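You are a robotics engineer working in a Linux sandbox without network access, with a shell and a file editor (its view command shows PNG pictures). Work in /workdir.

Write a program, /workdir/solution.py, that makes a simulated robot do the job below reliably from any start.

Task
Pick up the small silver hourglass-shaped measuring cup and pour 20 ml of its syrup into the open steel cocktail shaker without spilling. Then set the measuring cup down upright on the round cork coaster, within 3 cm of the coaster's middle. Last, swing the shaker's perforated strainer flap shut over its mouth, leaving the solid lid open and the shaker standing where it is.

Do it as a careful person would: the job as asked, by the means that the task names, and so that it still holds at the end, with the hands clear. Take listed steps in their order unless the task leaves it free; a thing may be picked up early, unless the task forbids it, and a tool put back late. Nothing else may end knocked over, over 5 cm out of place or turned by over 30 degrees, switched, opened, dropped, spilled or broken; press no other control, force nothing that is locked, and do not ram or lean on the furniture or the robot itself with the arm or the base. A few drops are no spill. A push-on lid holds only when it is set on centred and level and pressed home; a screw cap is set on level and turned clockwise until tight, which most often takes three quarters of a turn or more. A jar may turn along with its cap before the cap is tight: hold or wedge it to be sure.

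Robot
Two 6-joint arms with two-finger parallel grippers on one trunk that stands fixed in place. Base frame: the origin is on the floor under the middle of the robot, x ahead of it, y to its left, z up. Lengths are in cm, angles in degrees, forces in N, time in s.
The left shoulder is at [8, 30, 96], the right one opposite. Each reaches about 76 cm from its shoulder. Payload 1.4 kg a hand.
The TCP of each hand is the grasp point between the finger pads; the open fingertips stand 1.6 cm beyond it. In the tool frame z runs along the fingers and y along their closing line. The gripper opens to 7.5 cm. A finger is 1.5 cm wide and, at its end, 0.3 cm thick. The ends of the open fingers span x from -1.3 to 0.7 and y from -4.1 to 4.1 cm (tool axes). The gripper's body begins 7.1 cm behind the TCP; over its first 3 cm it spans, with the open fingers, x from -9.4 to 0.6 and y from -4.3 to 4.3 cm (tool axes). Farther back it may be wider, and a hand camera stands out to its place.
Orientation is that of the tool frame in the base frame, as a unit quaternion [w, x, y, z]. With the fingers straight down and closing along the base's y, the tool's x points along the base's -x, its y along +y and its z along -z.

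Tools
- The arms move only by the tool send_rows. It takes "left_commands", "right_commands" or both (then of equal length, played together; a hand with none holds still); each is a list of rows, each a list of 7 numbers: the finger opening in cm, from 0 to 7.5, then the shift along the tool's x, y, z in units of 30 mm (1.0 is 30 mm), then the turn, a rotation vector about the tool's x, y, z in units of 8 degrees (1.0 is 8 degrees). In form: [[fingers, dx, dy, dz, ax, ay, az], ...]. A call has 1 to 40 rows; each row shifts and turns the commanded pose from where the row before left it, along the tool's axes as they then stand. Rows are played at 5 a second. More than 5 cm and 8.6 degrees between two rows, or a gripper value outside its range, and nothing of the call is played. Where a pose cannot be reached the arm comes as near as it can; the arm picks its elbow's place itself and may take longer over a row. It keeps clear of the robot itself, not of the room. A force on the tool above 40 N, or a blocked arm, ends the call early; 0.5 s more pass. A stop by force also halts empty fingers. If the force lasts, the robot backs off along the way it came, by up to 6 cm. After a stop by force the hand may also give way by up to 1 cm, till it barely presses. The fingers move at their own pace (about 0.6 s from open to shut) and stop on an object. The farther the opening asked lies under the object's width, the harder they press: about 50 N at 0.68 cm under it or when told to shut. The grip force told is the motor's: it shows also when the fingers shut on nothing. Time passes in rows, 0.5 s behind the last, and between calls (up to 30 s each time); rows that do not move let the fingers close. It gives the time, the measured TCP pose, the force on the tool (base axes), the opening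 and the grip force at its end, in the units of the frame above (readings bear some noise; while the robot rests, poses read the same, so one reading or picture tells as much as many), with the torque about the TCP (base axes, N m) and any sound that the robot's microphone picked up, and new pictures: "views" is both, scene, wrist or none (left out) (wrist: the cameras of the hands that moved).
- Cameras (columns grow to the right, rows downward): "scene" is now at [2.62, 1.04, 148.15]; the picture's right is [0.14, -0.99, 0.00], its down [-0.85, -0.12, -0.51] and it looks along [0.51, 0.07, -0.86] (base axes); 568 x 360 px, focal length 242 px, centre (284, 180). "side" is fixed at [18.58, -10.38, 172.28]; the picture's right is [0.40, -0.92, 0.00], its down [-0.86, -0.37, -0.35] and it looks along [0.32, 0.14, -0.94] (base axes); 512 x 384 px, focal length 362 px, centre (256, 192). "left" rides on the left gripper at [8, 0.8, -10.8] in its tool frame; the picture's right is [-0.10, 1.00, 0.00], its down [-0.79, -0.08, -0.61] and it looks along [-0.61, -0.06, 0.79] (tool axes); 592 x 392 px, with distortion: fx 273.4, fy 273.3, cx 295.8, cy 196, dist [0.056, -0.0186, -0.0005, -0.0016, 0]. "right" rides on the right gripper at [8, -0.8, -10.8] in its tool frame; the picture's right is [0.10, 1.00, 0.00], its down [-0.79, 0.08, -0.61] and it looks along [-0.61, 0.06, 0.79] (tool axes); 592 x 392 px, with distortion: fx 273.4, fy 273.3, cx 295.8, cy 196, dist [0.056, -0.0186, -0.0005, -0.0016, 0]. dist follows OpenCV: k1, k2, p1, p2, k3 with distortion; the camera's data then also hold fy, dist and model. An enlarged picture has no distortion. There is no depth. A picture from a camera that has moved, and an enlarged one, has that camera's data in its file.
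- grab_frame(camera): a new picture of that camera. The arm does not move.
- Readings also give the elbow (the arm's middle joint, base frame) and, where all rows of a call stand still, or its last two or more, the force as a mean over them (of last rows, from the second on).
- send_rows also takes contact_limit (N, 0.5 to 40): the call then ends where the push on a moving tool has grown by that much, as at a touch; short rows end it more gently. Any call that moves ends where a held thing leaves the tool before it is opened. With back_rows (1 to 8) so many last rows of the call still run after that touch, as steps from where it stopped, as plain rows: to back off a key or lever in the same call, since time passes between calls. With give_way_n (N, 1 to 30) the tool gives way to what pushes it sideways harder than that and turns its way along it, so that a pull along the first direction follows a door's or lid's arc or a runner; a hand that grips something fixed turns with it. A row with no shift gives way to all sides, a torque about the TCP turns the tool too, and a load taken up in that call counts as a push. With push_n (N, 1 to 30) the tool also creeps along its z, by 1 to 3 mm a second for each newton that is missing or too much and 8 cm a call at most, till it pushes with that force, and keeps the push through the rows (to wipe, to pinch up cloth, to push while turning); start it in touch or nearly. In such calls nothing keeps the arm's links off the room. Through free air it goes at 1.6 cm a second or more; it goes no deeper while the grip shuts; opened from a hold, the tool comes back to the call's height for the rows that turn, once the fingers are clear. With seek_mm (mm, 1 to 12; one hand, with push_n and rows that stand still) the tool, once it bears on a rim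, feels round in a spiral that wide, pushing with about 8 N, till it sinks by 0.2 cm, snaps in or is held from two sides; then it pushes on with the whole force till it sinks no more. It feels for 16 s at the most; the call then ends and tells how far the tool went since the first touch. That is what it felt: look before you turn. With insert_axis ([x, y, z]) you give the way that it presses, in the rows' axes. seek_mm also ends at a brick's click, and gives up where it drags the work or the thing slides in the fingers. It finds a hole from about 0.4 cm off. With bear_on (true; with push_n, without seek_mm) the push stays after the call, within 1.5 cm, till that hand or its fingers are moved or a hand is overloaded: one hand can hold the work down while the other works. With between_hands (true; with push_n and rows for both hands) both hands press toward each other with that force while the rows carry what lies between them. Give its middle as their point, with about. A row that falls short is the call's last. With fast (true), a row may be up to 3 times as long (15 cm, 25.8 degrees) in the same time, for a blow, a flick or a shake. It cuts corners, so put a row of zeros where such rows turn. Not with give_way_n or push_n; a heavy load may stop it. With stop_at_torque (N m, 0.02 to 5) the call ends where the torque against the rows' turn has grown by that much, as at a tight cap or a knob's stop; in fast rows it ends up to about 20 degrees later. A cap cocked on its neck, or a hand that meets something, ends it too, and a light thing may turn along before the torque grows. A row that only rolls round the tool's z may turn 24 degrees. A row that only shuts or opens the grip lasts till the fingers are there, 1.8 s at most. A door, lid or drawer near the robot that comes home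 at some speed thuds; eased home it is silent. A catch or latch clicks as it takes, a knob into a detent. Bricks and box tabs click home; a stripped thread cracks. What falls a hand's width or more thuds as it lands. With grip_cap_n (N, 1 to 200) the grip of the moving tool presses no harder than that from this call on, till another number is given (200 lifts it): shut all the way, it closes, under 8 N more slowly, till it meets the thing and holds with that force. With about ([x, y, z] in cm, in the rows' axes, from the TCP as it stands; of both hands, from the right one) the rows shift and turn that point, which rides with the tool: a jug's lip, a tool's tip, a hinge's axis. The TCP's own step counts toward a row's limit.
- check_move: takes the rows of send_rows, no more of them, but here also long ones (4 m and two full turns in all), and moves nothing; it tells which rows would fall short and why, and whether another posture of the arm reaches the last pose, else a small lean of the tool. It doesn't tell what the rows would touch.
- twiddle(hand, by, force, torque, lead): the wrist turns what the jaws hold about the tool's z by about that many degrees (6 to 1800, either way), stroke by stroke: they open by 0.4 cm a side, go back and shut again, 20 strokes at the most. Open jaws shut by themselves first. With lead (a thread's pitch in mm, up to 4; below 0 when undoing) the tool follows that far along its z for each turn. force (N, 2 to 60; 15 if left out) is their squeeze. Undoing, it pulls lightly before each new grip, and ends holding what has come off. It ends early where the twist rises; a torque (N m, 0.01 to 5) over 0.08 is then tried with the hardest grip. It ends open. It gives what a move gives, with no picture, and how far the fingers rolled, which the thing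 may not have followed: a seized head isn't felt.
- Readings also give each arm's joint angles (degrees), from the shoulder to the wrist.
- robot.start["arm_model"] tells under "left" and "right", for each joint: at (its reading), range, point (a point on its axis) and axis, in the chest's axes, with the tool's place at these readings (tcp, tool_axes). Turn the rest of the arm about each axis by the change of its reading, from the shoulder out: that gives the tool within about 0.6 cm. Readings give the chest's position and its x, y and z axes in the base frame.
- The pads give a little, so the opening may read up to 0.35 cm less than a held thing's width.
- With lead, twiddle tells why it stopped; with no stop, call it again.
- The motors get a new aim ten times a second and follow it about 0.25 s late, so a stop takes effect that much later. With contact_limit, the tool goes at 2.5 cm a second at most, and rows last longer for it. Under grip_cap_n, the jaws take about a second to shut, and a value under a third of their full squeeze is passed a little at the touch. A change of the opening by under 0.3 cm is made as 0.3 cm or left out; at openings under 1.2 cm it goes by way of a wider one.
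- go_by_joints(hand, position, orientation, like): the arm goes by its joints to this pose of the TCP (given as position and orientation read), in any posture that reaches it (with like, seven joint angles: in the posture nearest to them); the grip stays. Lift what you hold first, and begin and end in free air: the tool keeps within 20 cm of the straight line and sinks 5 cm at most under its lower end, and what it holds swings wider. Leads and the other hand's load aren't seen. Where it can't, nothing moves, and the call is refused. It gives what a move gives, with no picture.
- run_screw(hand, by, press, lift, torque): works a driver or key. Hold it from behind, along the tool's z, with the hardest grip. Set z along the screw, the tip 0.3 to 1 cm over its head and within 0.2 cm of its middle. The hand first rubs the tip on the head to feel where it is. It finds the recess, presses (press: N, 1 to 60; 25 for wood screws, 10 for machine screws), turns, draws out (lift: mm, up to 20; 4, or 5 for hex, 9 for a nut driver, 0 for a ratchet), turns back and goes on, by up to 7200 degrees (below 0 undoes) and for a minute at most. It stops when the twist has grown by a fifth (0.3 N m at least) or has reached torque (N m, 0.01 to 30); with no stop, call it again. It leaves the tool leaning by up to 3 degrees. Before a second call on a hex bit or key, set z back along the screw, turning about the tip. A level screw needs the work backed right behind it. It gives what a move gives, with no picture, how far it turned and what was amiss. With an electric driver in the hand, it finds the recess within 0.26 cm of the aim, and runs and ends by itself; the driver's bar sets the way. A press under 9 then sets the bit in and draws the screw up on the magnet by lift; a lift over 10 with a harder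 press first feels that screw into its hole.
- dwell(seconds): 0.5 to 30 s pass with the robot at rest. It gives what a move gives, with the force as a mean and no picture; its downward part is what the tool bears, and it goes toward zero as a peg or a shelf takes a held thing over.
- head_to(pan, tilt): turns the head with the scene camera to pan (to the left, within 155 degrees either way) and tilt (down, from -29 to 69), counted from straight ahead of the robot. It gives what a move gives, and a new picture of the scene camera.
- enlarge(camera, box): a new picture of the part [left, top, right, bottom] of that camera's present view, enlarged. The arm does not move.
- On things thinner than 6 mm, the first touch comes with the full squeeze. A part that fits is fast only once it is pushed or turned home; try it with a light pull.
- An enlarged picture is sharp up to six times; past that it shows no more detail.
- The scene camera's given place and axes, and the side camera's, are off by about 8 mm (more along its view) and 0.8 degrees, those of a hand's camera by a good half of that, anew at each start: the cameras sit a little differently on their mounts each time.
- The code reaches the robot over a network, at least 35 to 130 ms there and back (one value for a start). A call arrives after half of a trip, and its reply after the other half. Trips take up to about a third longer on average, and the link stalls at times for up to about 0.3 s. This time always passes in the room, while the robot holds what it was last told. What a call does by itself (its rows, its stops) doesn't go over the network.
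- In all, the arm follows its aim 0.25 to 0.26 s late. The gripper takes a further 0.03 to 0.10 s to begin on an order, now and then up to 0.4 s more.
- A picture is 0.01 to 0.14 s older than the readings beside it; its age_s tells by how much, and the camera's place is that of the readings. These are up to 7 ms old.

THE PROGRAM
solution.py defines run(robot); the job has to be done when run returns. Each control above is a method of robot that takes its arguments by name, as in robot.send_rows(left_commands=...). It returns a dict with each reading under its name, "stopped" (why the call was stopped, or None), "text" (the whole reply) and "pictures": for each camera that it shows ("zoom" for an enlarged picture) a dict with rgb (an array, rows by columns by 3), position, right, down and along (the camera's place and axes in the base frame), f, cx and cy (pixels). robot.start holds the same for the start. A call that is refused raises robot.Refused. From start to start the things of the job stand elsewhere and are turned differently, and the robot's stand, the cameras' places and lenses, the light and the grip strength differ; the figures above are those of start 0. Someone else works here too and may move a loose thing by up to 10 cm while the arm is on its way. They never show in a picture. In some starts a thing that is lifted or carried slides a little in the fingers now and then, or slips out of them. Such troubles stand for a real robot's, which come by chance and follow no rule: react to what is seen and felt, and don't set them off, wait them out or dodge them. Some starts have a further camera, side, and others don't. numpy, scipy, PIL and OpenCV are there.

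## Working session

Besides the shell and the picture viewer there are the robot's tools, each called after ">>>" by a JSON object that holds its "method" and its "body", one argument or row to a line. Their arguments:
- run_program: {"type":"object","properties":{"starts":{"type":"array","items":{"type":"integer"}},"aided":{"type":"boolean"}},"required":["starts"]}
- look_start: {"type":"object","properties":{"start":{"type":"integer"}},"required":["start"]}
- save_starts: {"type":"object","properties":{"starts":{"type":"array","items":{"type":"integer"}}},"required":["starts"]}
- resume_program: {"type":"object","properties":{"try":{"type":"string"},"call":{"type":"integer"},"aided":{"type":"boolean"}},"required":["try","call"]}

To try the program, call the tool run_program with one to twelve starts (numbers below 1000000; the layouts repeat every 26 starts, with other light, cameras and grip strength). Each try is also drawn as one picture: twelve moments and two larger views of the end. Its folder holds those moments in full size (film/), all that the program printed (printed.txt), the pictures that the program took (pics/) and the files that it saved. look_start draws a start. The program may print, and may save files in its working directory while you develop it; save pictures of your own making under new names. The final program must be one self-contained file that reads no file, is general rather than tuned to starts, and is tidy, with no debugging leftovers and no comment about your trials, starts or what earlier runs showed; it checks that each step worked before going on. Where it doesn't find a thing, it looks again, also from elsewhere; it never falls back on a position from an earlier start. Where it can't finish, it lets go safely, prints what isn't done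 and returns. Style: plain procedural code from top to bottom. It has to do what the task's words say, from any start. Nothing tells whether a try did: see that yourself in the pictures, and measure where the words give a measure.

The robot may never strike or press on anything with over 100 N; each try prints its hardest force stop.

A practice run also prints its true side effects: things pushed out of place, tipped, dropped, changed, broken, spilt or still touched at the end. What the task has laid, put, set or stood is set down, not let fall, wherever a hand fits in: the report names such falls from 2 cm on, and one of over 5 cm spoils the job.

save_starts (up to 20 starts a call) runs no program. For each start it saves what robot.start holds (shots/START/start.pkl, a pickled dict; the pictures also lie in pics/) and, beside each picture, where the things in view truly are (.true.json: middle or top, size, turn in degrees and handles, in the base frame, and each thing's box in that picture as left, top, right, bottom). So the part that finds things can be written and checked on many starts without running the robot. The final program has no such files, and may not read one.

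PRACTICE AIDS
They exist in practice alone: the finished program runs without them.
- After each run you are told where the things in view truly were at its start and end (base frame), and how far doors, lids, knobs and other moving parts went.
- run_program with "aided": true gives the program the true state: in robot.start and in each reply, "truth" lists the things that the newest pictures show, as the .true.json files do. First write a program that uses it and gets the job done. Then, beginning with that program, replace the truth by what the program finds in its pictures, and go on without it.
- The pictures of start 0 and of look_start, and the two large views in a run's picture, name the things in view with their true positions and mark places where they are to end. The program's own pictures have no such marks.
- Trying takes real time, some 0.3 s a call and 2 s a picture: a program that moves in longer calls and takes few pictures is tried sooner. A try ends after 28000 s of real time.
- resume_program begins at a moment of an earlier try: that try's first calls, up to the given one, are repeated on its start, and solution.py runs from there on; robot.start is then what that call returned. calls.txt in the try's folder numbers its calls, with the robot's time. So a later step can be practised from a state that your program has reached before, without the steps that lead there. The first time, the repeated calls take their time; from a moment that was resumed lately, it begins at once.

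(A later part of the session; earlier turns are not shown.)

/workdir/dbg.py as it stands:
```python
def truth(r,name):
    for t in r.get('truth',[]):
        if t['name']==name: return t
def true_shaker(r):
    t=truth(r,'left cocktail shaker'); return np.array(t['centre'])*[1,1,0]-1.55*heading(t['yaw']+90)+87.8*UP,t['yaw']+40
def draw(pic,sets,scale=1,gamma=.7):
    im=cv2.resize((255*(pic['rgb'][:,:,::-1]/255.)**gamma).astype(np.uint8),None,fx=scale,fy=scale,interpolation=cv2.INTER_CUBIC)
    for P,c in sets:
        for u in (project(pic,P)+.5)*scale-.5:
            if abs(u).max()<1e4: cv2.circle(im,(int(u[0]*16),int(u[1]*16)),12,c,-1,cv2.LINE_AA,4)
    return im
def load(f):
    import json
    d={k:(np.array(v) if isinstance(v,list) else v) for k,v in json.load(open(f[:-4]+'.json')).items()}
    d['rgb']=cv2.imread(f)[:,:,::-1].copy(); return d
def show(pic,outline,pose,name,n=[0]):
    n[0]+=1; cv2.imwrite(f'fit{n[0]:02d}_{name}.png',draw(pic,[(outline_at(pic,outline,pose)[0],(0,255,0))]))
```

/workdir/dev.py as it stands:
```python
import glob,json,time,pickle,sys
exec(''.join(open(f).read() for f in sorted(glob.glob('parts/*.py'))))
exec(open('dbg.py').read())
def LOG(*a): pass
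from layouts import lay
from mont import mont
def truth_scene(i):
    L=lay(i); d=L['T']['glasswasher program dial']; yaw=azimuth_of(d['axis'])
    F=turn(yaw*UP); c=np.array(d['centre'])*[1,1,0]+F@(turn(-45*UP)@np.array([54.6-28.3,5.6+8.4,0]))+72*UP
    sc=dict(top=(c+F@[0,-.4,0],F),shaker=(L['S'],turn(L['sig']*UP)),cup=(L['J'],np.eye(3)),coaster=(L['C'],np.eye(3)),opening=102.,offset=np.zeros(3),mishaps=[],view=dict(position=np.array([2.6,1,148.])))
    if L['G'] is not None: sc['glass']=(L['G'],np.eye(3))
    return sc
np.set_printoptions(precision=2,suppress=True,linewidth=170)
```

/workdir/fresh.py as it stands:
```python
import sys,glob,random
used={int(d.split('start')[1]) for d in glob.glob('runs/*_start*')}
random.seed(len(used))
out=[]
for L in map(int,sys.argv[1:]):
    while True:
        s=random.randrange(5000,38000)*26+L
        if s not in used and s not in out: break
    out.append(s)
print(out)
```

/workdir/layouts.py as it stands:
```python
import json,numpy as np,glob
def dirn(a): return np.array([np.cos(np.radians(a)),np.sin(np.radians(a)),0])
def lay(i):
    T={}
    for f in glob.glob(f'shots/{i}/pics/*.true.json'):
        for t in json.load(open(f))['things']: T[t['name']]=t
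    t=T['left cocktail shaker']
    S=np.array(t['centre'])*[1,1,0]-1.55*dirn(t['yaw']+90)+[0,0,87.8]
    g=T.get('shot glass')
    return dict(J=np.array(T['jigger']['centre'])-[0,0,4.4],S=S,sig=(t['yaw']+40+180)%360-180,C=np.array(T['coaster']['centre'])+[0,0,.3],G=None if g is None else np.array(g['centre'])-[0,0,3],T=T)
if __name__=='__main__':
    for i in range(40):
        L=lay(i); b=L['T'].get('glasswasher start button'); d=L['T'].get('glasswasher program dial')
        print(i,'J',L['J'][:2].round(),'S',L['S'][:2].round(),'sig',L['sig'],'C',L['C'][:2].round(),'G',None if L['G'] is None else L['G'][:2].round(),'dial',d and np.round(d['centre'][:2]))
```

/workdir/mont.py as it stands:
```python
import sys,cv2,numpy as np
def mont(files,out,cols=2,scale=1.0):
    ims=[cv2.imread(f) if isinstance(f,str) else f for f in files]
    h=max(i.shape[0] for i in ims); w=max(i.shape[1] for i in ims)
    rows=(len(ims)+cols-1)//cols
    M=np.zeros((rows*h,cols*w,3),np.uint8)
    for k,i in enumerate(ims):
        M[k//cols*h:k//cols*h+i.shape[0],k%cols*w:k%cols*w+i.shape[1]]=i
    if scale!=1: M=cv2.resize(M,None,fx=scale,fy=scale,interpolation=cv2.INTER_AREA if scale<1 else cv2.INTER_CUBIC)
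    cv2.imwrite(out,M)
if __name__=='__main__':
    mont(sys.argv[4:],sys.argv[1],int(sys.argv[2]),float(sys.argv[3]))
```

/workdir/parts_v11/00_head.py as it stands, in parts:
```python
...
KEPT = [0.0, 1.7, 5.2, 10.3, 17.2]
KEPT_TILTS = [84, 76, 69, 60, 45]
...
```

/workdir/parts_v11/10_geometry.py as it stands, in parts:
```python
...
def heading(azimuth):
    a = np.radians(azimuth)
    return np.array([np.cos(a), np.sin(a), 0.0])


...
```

```bash
cd /workdir && python3 - <<'E'
import glob,re,collections,numpy as np
d=collections.defaultdict(list)
for f in sorted(glob.glob('runs/04[4-9]*/printed.txt')+glob.glob('runs/05*/printed.txt')):
    m=re.search(r'Poured ([\d.]+) ml of ([\d.]+)',open(f).read())
    s=int(re.search(r'start(\d+)',f).group(1))
    if m: d[s%26].append((f[5:8],float(m.group(1)),float(m.group(2))))
al=[]
for k in sorted(d):
    print(k,' '.join(f'{b}:{p:.1f}' for b,p,_ in d[k]))
    al+=[p for b,p,_ in d[k] if b>='051']
print(np.mean(al),np.std(al),len(al))
E
```

```text
0 045:21.1 046:19.6 052:19.1
1 044:21.3 046:21.6 052:21.2
2 044:20.6 046:21.5 052:19.2
3 045:19.7 046:20.5 051:18.9 053:19.1
4 047:22.0 052:20.4
5 047:19.3 051:21.8 053:21.1
6 046:20.6 051:19.8 053:20.0
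7 047:20.0 051:21.2 051:21.7 052:20.4 053:20.6
8 044:19.4 047:20.7 052:21.4
9 045:20.4 047:20.1 052:20.1
10 045:20.5 047:21.0 052:20.0
11 046:21.5 052:19.8
12 044:19.4 046:20.8 052:18.9
13 047:21.4 052:21.0
14 045:19.9 047:21.4 051:20.1 053:19.0
15 046:19.6 053:19.0
16 046:20.1 051:19.9 052:21.3
17 046:19.8 053:20.4
18 047:20.7 051:20.0
19 047:20.0 053:22.2
20 044:19.5 045:20.6 046:20.6 053:20.7
21 046:21.2 051:19.3 053:20.1
22 047:20.7 051:20.3 053:19.3
23 044:21.1 047:21.3 053:20.1
24 044:20.6 051:21.0
25 044:19.2 051:19.3
20.21388888888889 0.8938533243391213 36
```

View /workdir/runs/053_start339917/film.png

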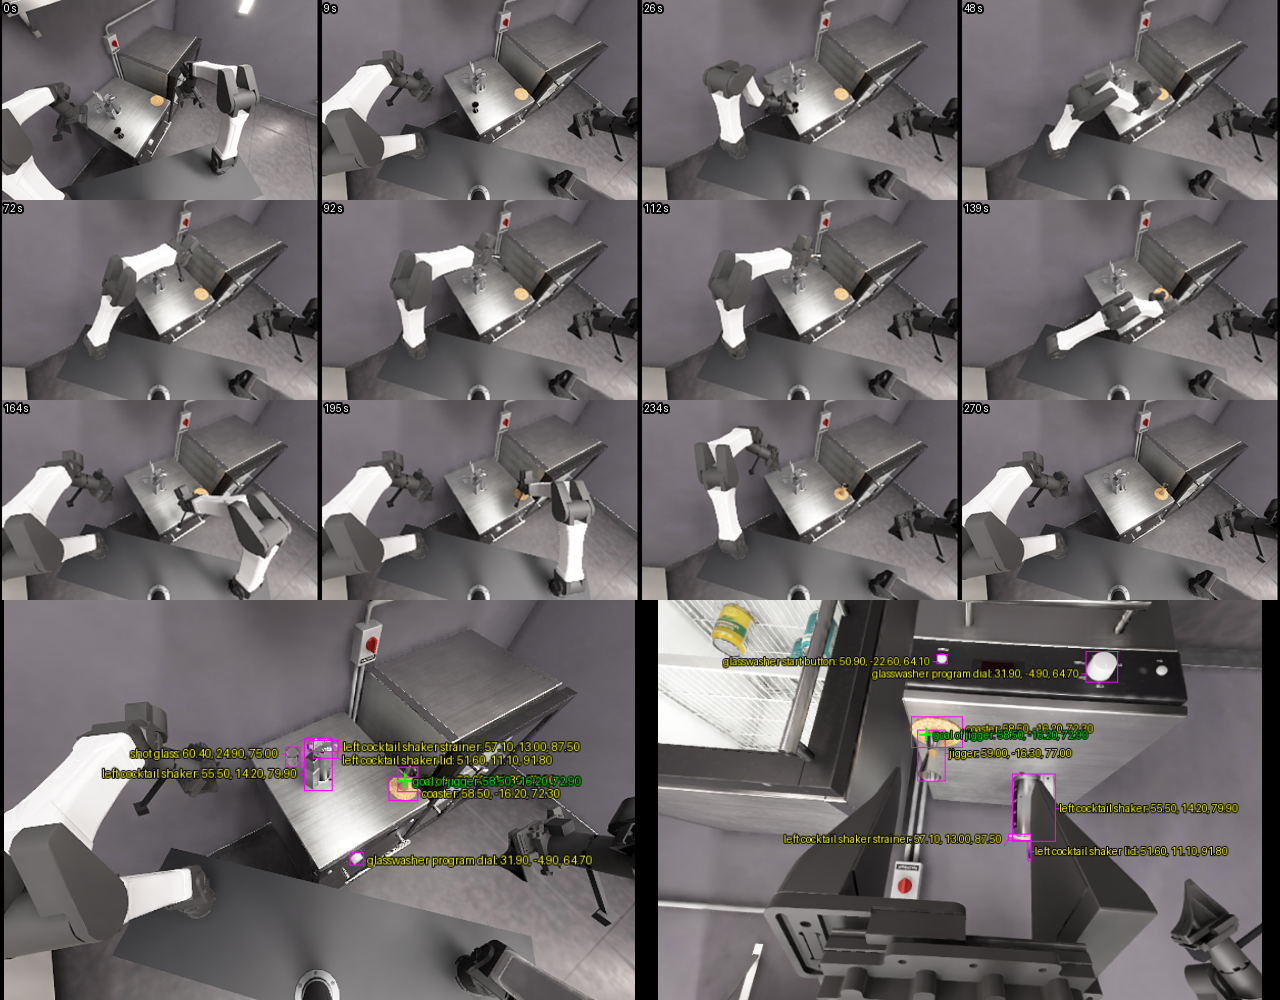

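```bash
cd /workdir && f=runs/052_start432102/log.txt; a=$(grep -n " pour " $f | head -1 | cut -d: -f1); sed -n "$((a-8)),$((a+60))p" $f | grep -v "survey\|rows\|stream\|route" | cut -c1-160; grep "calibrate2\|content" $f | cut -c1-160; ls t9*.py t10*.py | tr '\n' ' '; grep -l "uprights\|residual" t*.py
```

```text
40 grip [ 2.77 -0.05 -0.42] z[-0.94  0.   -0.35] 0.72 lean [ 1.41 -0.9 ] #10
40 sight shaker [-0.32 -0.38 -0.01] 0.62 lean [-0.58  0.45] #11
40 pour 0.51 [-11.05  80.     0.    17.    16.    15.    14.    13.    12.    12.  ]
49 grip [ 2.71 -0.05 -0.35] z[-0.93  0.   -0.36] 0.72 lean [0.04 0.19] #12
52 grip [ 2.67 -0.01 -0.23] z[-0.94 -0.   -0.35] 0.65 lean [ 6.25 16.06] #13
52 sight shaker [-0.03  0.51  0.09] 0.38 lean [ 0.02 -0.22] #14
56 tilt 18.00 17.90
60 grip [ 2.73 -0.07 -0.34] z[-0.94  0.01 -0.35] 0.62 lean [13.04 34.95] #15
60 sight shaker [ 0.1  -0.05  0.03] 0.53 lean [0.15 0.4 ] #16
63 tilt 40 40.39
67 grip [ 2.72 -0.09 -0.38] z[-0.94  0.01 -0.35] 0.65 lean [18.17 47.53] #17
67 sight shaker [ 0.35  0.14 -0.17] 0.46 lean [-1.35 -0.67] #18
72 tilt 62.09 62.02
75 grip [ 2.65 -0.1  -0.31] z[-0.94  0.01 -0.35] 0.66 lean [19.25 49.48] #19
75 sight shaker [ 0.02 -0.02  0.04] 0.41 lean [-0.21 -0.69] #20
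77 tilt 68.59 67.69
87 grip [ 2.65 -0.12 -0.26] z[-0.94  0.01 -0.35] 0.67 lean [19.45 50.41] #21
87 tilt 70.09 70.44
93 edge 2.05 [45.87 14.55 71.8 ] -50
102 grip [ 2.59 -0.15 -0.26] z[-0.94  0.01 -0.35] 0.68 lean [ 1.57 -1.21] #22
6 calibrate2 left [ 0.01  0.74 -2.32] [0.1  0.96 0.06] 0.62 lean [-0.74 -0.  ] #1
6 calibrate2 right [4.8  7.76 1.63] [-0.21  1.9  -0.8 ] 0.58 lean [-7.66  4.89] #2
6 content 24.65 {}
126 content 3.25 {'full': np.float64(24.653957884995787), 'aim': np.float64(4.653957884995787)}
t10.py t100.py t101.py t102.py t103.py t104.py t105.py t106.py t107.py t90.py t91.py t92.py t93.py t94.py t95.py t96.py t97.py t98.py t99.py 
```

```bash
cd /workdir && cat > t108.py <<'E'
import glob,re,numpy as np
from dev import *
def nums(s): return [float(x) for x in re.findall(r'-?\d+\.?\d*',s)]
R=[]
for f in sorted(glob.glob('runs/04[45]_*/log.txt')+glob.glob('runs/05[12]_*/log.txt')):
    L=open(f).read().split('\n')
    ip=[i for i,l in enumerate(L) if re.match(r'\d+ pour ',l)]
    if len(ip)!=1: continue
    i=ip[0]; pl=nums(L[i].split('[')[1]); way=pl[0]+pl[1]; h=heading(way)[:2]
    sh=[];gr=[];tl=[];q=[]
    j=max(k for k in range(i) if ' sight shaker' in L[k])
    for l in L[j:]:
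        if ' edge ' in l: break
        if ' sight shaker' in l:
            sh.append(np.array(nums(l.split('lean')[1])[:2])@h); q.append(nums(l.split(']')[1])[0])
        if ' tilt ' in l: tl.append(nums(l)[1:])
    c=[nums(l.split('content')[1])[0] for l in L if ' content ' in l and 'None' not in l]
    if len(c)<2 or len(tl)<5: continue
    hand=[l for l in L[i:] if ' rows ' in l][0].split()[2]
    kept=np.interp(c[1],KEPT,KEPT_TILTS)
    R.append((kept-tl[-1][1],kept-tl[-1][0],tl[-1][1]-tl[-1][0],*(sh+[np.nan]*5)[:5],np.sign(pl[1])))
    print(f[5:20].ljust(16),hand,f'side {pl[1]:4.0f} aim {tl[-1][0]:.1f} meas {tl[-1][1]:.1f} left {c[1]:.1f} eq {kept:.1f} err {kept-tl[-1][1]:5.1f}',np.round(sh,1),q)
R=np.array(R); np.save('/tmp/R.npy',R); print(len(R),R[:,:3].mean(0),R[:,:3].std(0))
E
OMP_NUM_THREADS=1 python3 t108.py
```

```text
044_start1/log.  l side  -90 aim 70.4 meas 69.9 left 3.7 eq 72.0 err   2.1 [-1.5 -1.6 -1.  -0.7 -1.1] [0.62, 0.67, 0.68, 0.62, 0.58]
044_start12/log  l side   70 aim 70.1 meas 69.7 left 5.6 eq 68.2 err  -1.5 [ 0.1  0.1 -0.3 -0.   0.1] [0.68, 0.68, 0.61, 0.68, 0.78]
044_start2/log.  l side  -80 aim 70.9 meas 70.8 left 4.1 eq 71.3 err   0.4 [0.5 0.4 0.1 0.1 0.8] [0.63, 0.62, 0.67, 0.64, 0.61]
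044_start20/log  l side  -80 aim 70.1 meas 69.9 left 5.6 eq 68.4 err  -1.5 [-1.6 -1.3 -1.3 -3.3 -3.7] [0.65, 0.45, 0.65, 0.52, 0.53]
044_start23/log  l side   80 aim 70.0 meas 69.5 left 4.0 eq 71.3 err   1.8 [-0.   0.1  0.3 -0.1 -0.1] [0.61, 0.56, 0.47, 0.41, 0.37]
044_start24/log  r side  -70 aim 70.3 meas 70.8 left 4.4 eq 70.6 err  -0.2 [ 0.2 -0.4 -0.2  0.4  0.4] [0.67, 0.72, 0.69, 0.66, 0.72]
044_start25/log  l side  -70 aim 69.9 meas 69.5 left 25.2 eq 45.0 err -24.5 [ 0.3  0.4 -0.4 -0.  -0. ] [0.58, 0.6, 0.61, 0.71, 0.7]
044_start8/log.  l side   70 aim 70.8 meas 71.0 left 5.3 eq 68.8 err  -2.2 [0.1 0.4 1.7 0.4 0.3] [0.64, 0.5, 0.57, 0.65, 0.68]
051_start277538  l side   70 aim 69.5 meas 69.0 left 4.9 eq 69.7 err   0.7 [ 0.  -0.9  0.5 -0.6  0.3] [0.67, 0.57, 0.59, 0.63, 0.63]
051_start419034  l side   70 aim 71.3 meas 71.3 left 4.0 eq 71.3 err   0.1 [-0.7 -0.7 -0.1  0.4  1.1] [0.69, 0.59, 0.64, 0.7, 0.83]
051_start442344  l side   80 aim 68.8 meas 68.7 left 5.5 eq 68.5 err  -0.2 [-0.9 -1.2 -1.3  0.2 -0. ] [0.7, 0.6, 0.6, 0.57, 0.63]
051_start459912  r side  -70 aim 69.5 meas 69.4 left 4.0 eq 71.4 err   2.0 [-1.  -1.3  0.2  0.1  0.1] [0.7, 0.66, 0.65, 0.63, 0.66]
051_start460924  l side   80 aim 69.2 meas 68.8 left 4.8 eq 69.8 err   1.0 [1.7 1.1 0.6 1.4 1.7] [0.73, 0.52, 0.49, 0.53, 0.55]
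051_start521394  l side   80 aim 70.0 meas 69.8 left 4.8 eq 69.7 err  -0.1 [1.6 1.3 1.4 1.3 1.2] [0.58, 0.56, 0.6, 0.55, 0.58]
051_start840481  l side   70 aim 69.6 meas 69.5 left 3.1 eq 73.3 err   3.8 [ 1.6 -0.3 -1.1 -0.4 -0.5] [0.57, 0.4, 0.5, 0.6, 0.6]
051_start848457  l side  -70 aim 68.2 meas 68.1 left 6.4 eq 66.9 err  -1.1 [ 0.8  0.5 -0.   1.2  1.5] [0.63, 0.63, 0.62, 0.68, 0.71]
051_start918921  l side  -70 aim 70.4 meas 69.9 left 5.6 eq 68.4 err  -1.5 [1.5 1.7 2.6 2.3 2.8] [0.72, 0.56, 0.65, 0.67, 0.67]
051_start971615  l side   70 aim 70.8 meas 71.0 left 5.0 eq 69.4 err  -1.6 [-0.5 -0.5 -0.2 -0.1  0.8] [0.7, 0.54, 0.5, 0.56, 0.61]
052_start229385  r side   80 aim 69.7 meas 69.5 left 3.8 eq 71.7 err   2.2 [-2.3 -2.7 -3.5 -2.2 -2.2] [0.6, 0.59, 0.64, 0.6, 0.59]
052_start278746  l side  -70 aim 69.5 meas 69.3 left 5.9 eq 67.8 err  -1.6 [ 0.7 -0.2  0.7  1.1  0.9] [0.67, 0.62, 0.58, 0.7, 0.7]
052_start430642  l side  -70 aim 69.1 meas 68.9 left 4.7 eq 70.0 err   1.1 [ 0.5  0.1 -0.2  1.   0.8] [0.62, 0.71, 0.7, 0.73, 0.78]
052_start432102  l side   80 aim 70.1 meas 70.4 left 3.2 eq 72.9 err   2.5 [ 0.2 -0.2  0.4 -1.1 -0.7] [0.62, 0.38, 0.53, 0.46, 0.41]
052_start444585  l side   70 aim 69.2 meas 68.9 left 5.3 eq 68.8 err  -0.1 [ 0.2  1.5 -0.3 -0.   0.5] [0.6, 0.2, 0.46, 0.6, 0.61]
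052_start470919  l side   70 aim 70.2 meas 70.0 left 4.2 eq 71.0 err   0.9 [2.2 1.  0.9 0.7 0.9] [0.58, 0.47, 0.53, 0.64, 0.63]
052_start501697  l side  -90 aim 69.7 meas 69.7 left 3.7 eq 72.0 err   2.2 [-1.1 -0.9 -0.4 -0.4 -0.8] [0.71, 0.65, 0.75, 0.58, 0.6]
052_start616782  l side  -70 aim 69.5 meas 69.8 left 4.9 eq 69.5 err  -0.2 [-0.1 -0.3 -0.2  0.1  0.5] [0.7, 0.68, 0.71, 0.74, 0.8]
052_start693143  l side  -70 aim 69.1 meas 68.7 left 5.0 eq 69.4 err   0.7 [-0.6 -1.1 -0.4 -0.9 -0.2] [0.61, 0.67, 0.61, 0.7, 0.74]
052_start807744  l side  -70 aim 69.8 meas 70.1 left 5.7 eq 68.2 err  -1.9 [0.5 0.9 0.1 0.1 1.3] [0.61, 0.65, 0.61, 0.68, 0.72]
052_start849302  l side   60 aim 69.9 meas 70.6 left 5.8 eq 67.9 err  -2.7 [ 0.1 -0.3 -0.9  0.8  0.7] [0.58, 0.59, 0.59, 0.59, 0.61]
052_start959858  l side   90 aim 69.6 meas 69.8 left 24.9 eq 45.0 err -24.8 [ 0.4  0.1 -0.  -0.1  0.5] [0.56, 0.62, 0.55, 0.4, 0.33]
30 [-1.48 -1.56 -0.08] [6.4  6.38 0.31]
```

```bash
cd /workdir; python3 - <<'E'
import numpy as np
R=np.load('/tmp/R.npy'); R=R[np.abs(R[:,0])<10]
e=R[:,0]; print(len(e),e.mean(),e.std())
for name,x in [('lean first3',R[:,3:6].mean(1)),('lean last2',R[:,6:8].mean(1)),('last2-first3',R[:,6:8].mean(1)-R[:,3:6].mean(1)),('side',R[:,8]),('meas-aim',R[:,2])]:
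    k=np.polyfit(x,e,1); print(name,k.round(2),np.corrcoef(x,e)[0,1].round(2),(e-np.polyval(k,x)).std().round(2))
E
```

```text
28 0.17926470588235333 1.627412560399155
lean first3 [-0.45  0.16] -0.27 1.57
lean last2 [-0.46  0.25] -0.32 1.54
last2-first3 [-0.34  0.25] -0.15 1.61
side [0.13 0.17] 0.08 1.62
meas-aim [-1.42  0.07] -0.27 1.57
```

```bash
cd /workdir; cmp solution.py solution_053.py && python3 fresh.py 0 1 2 4 8 9 11 13 16 18 24 25
```

```text
[443378, 208053, 157068, 515220, 371366, 546633, 271737, 827463, 973352, 366488, 347332, 282073]
```

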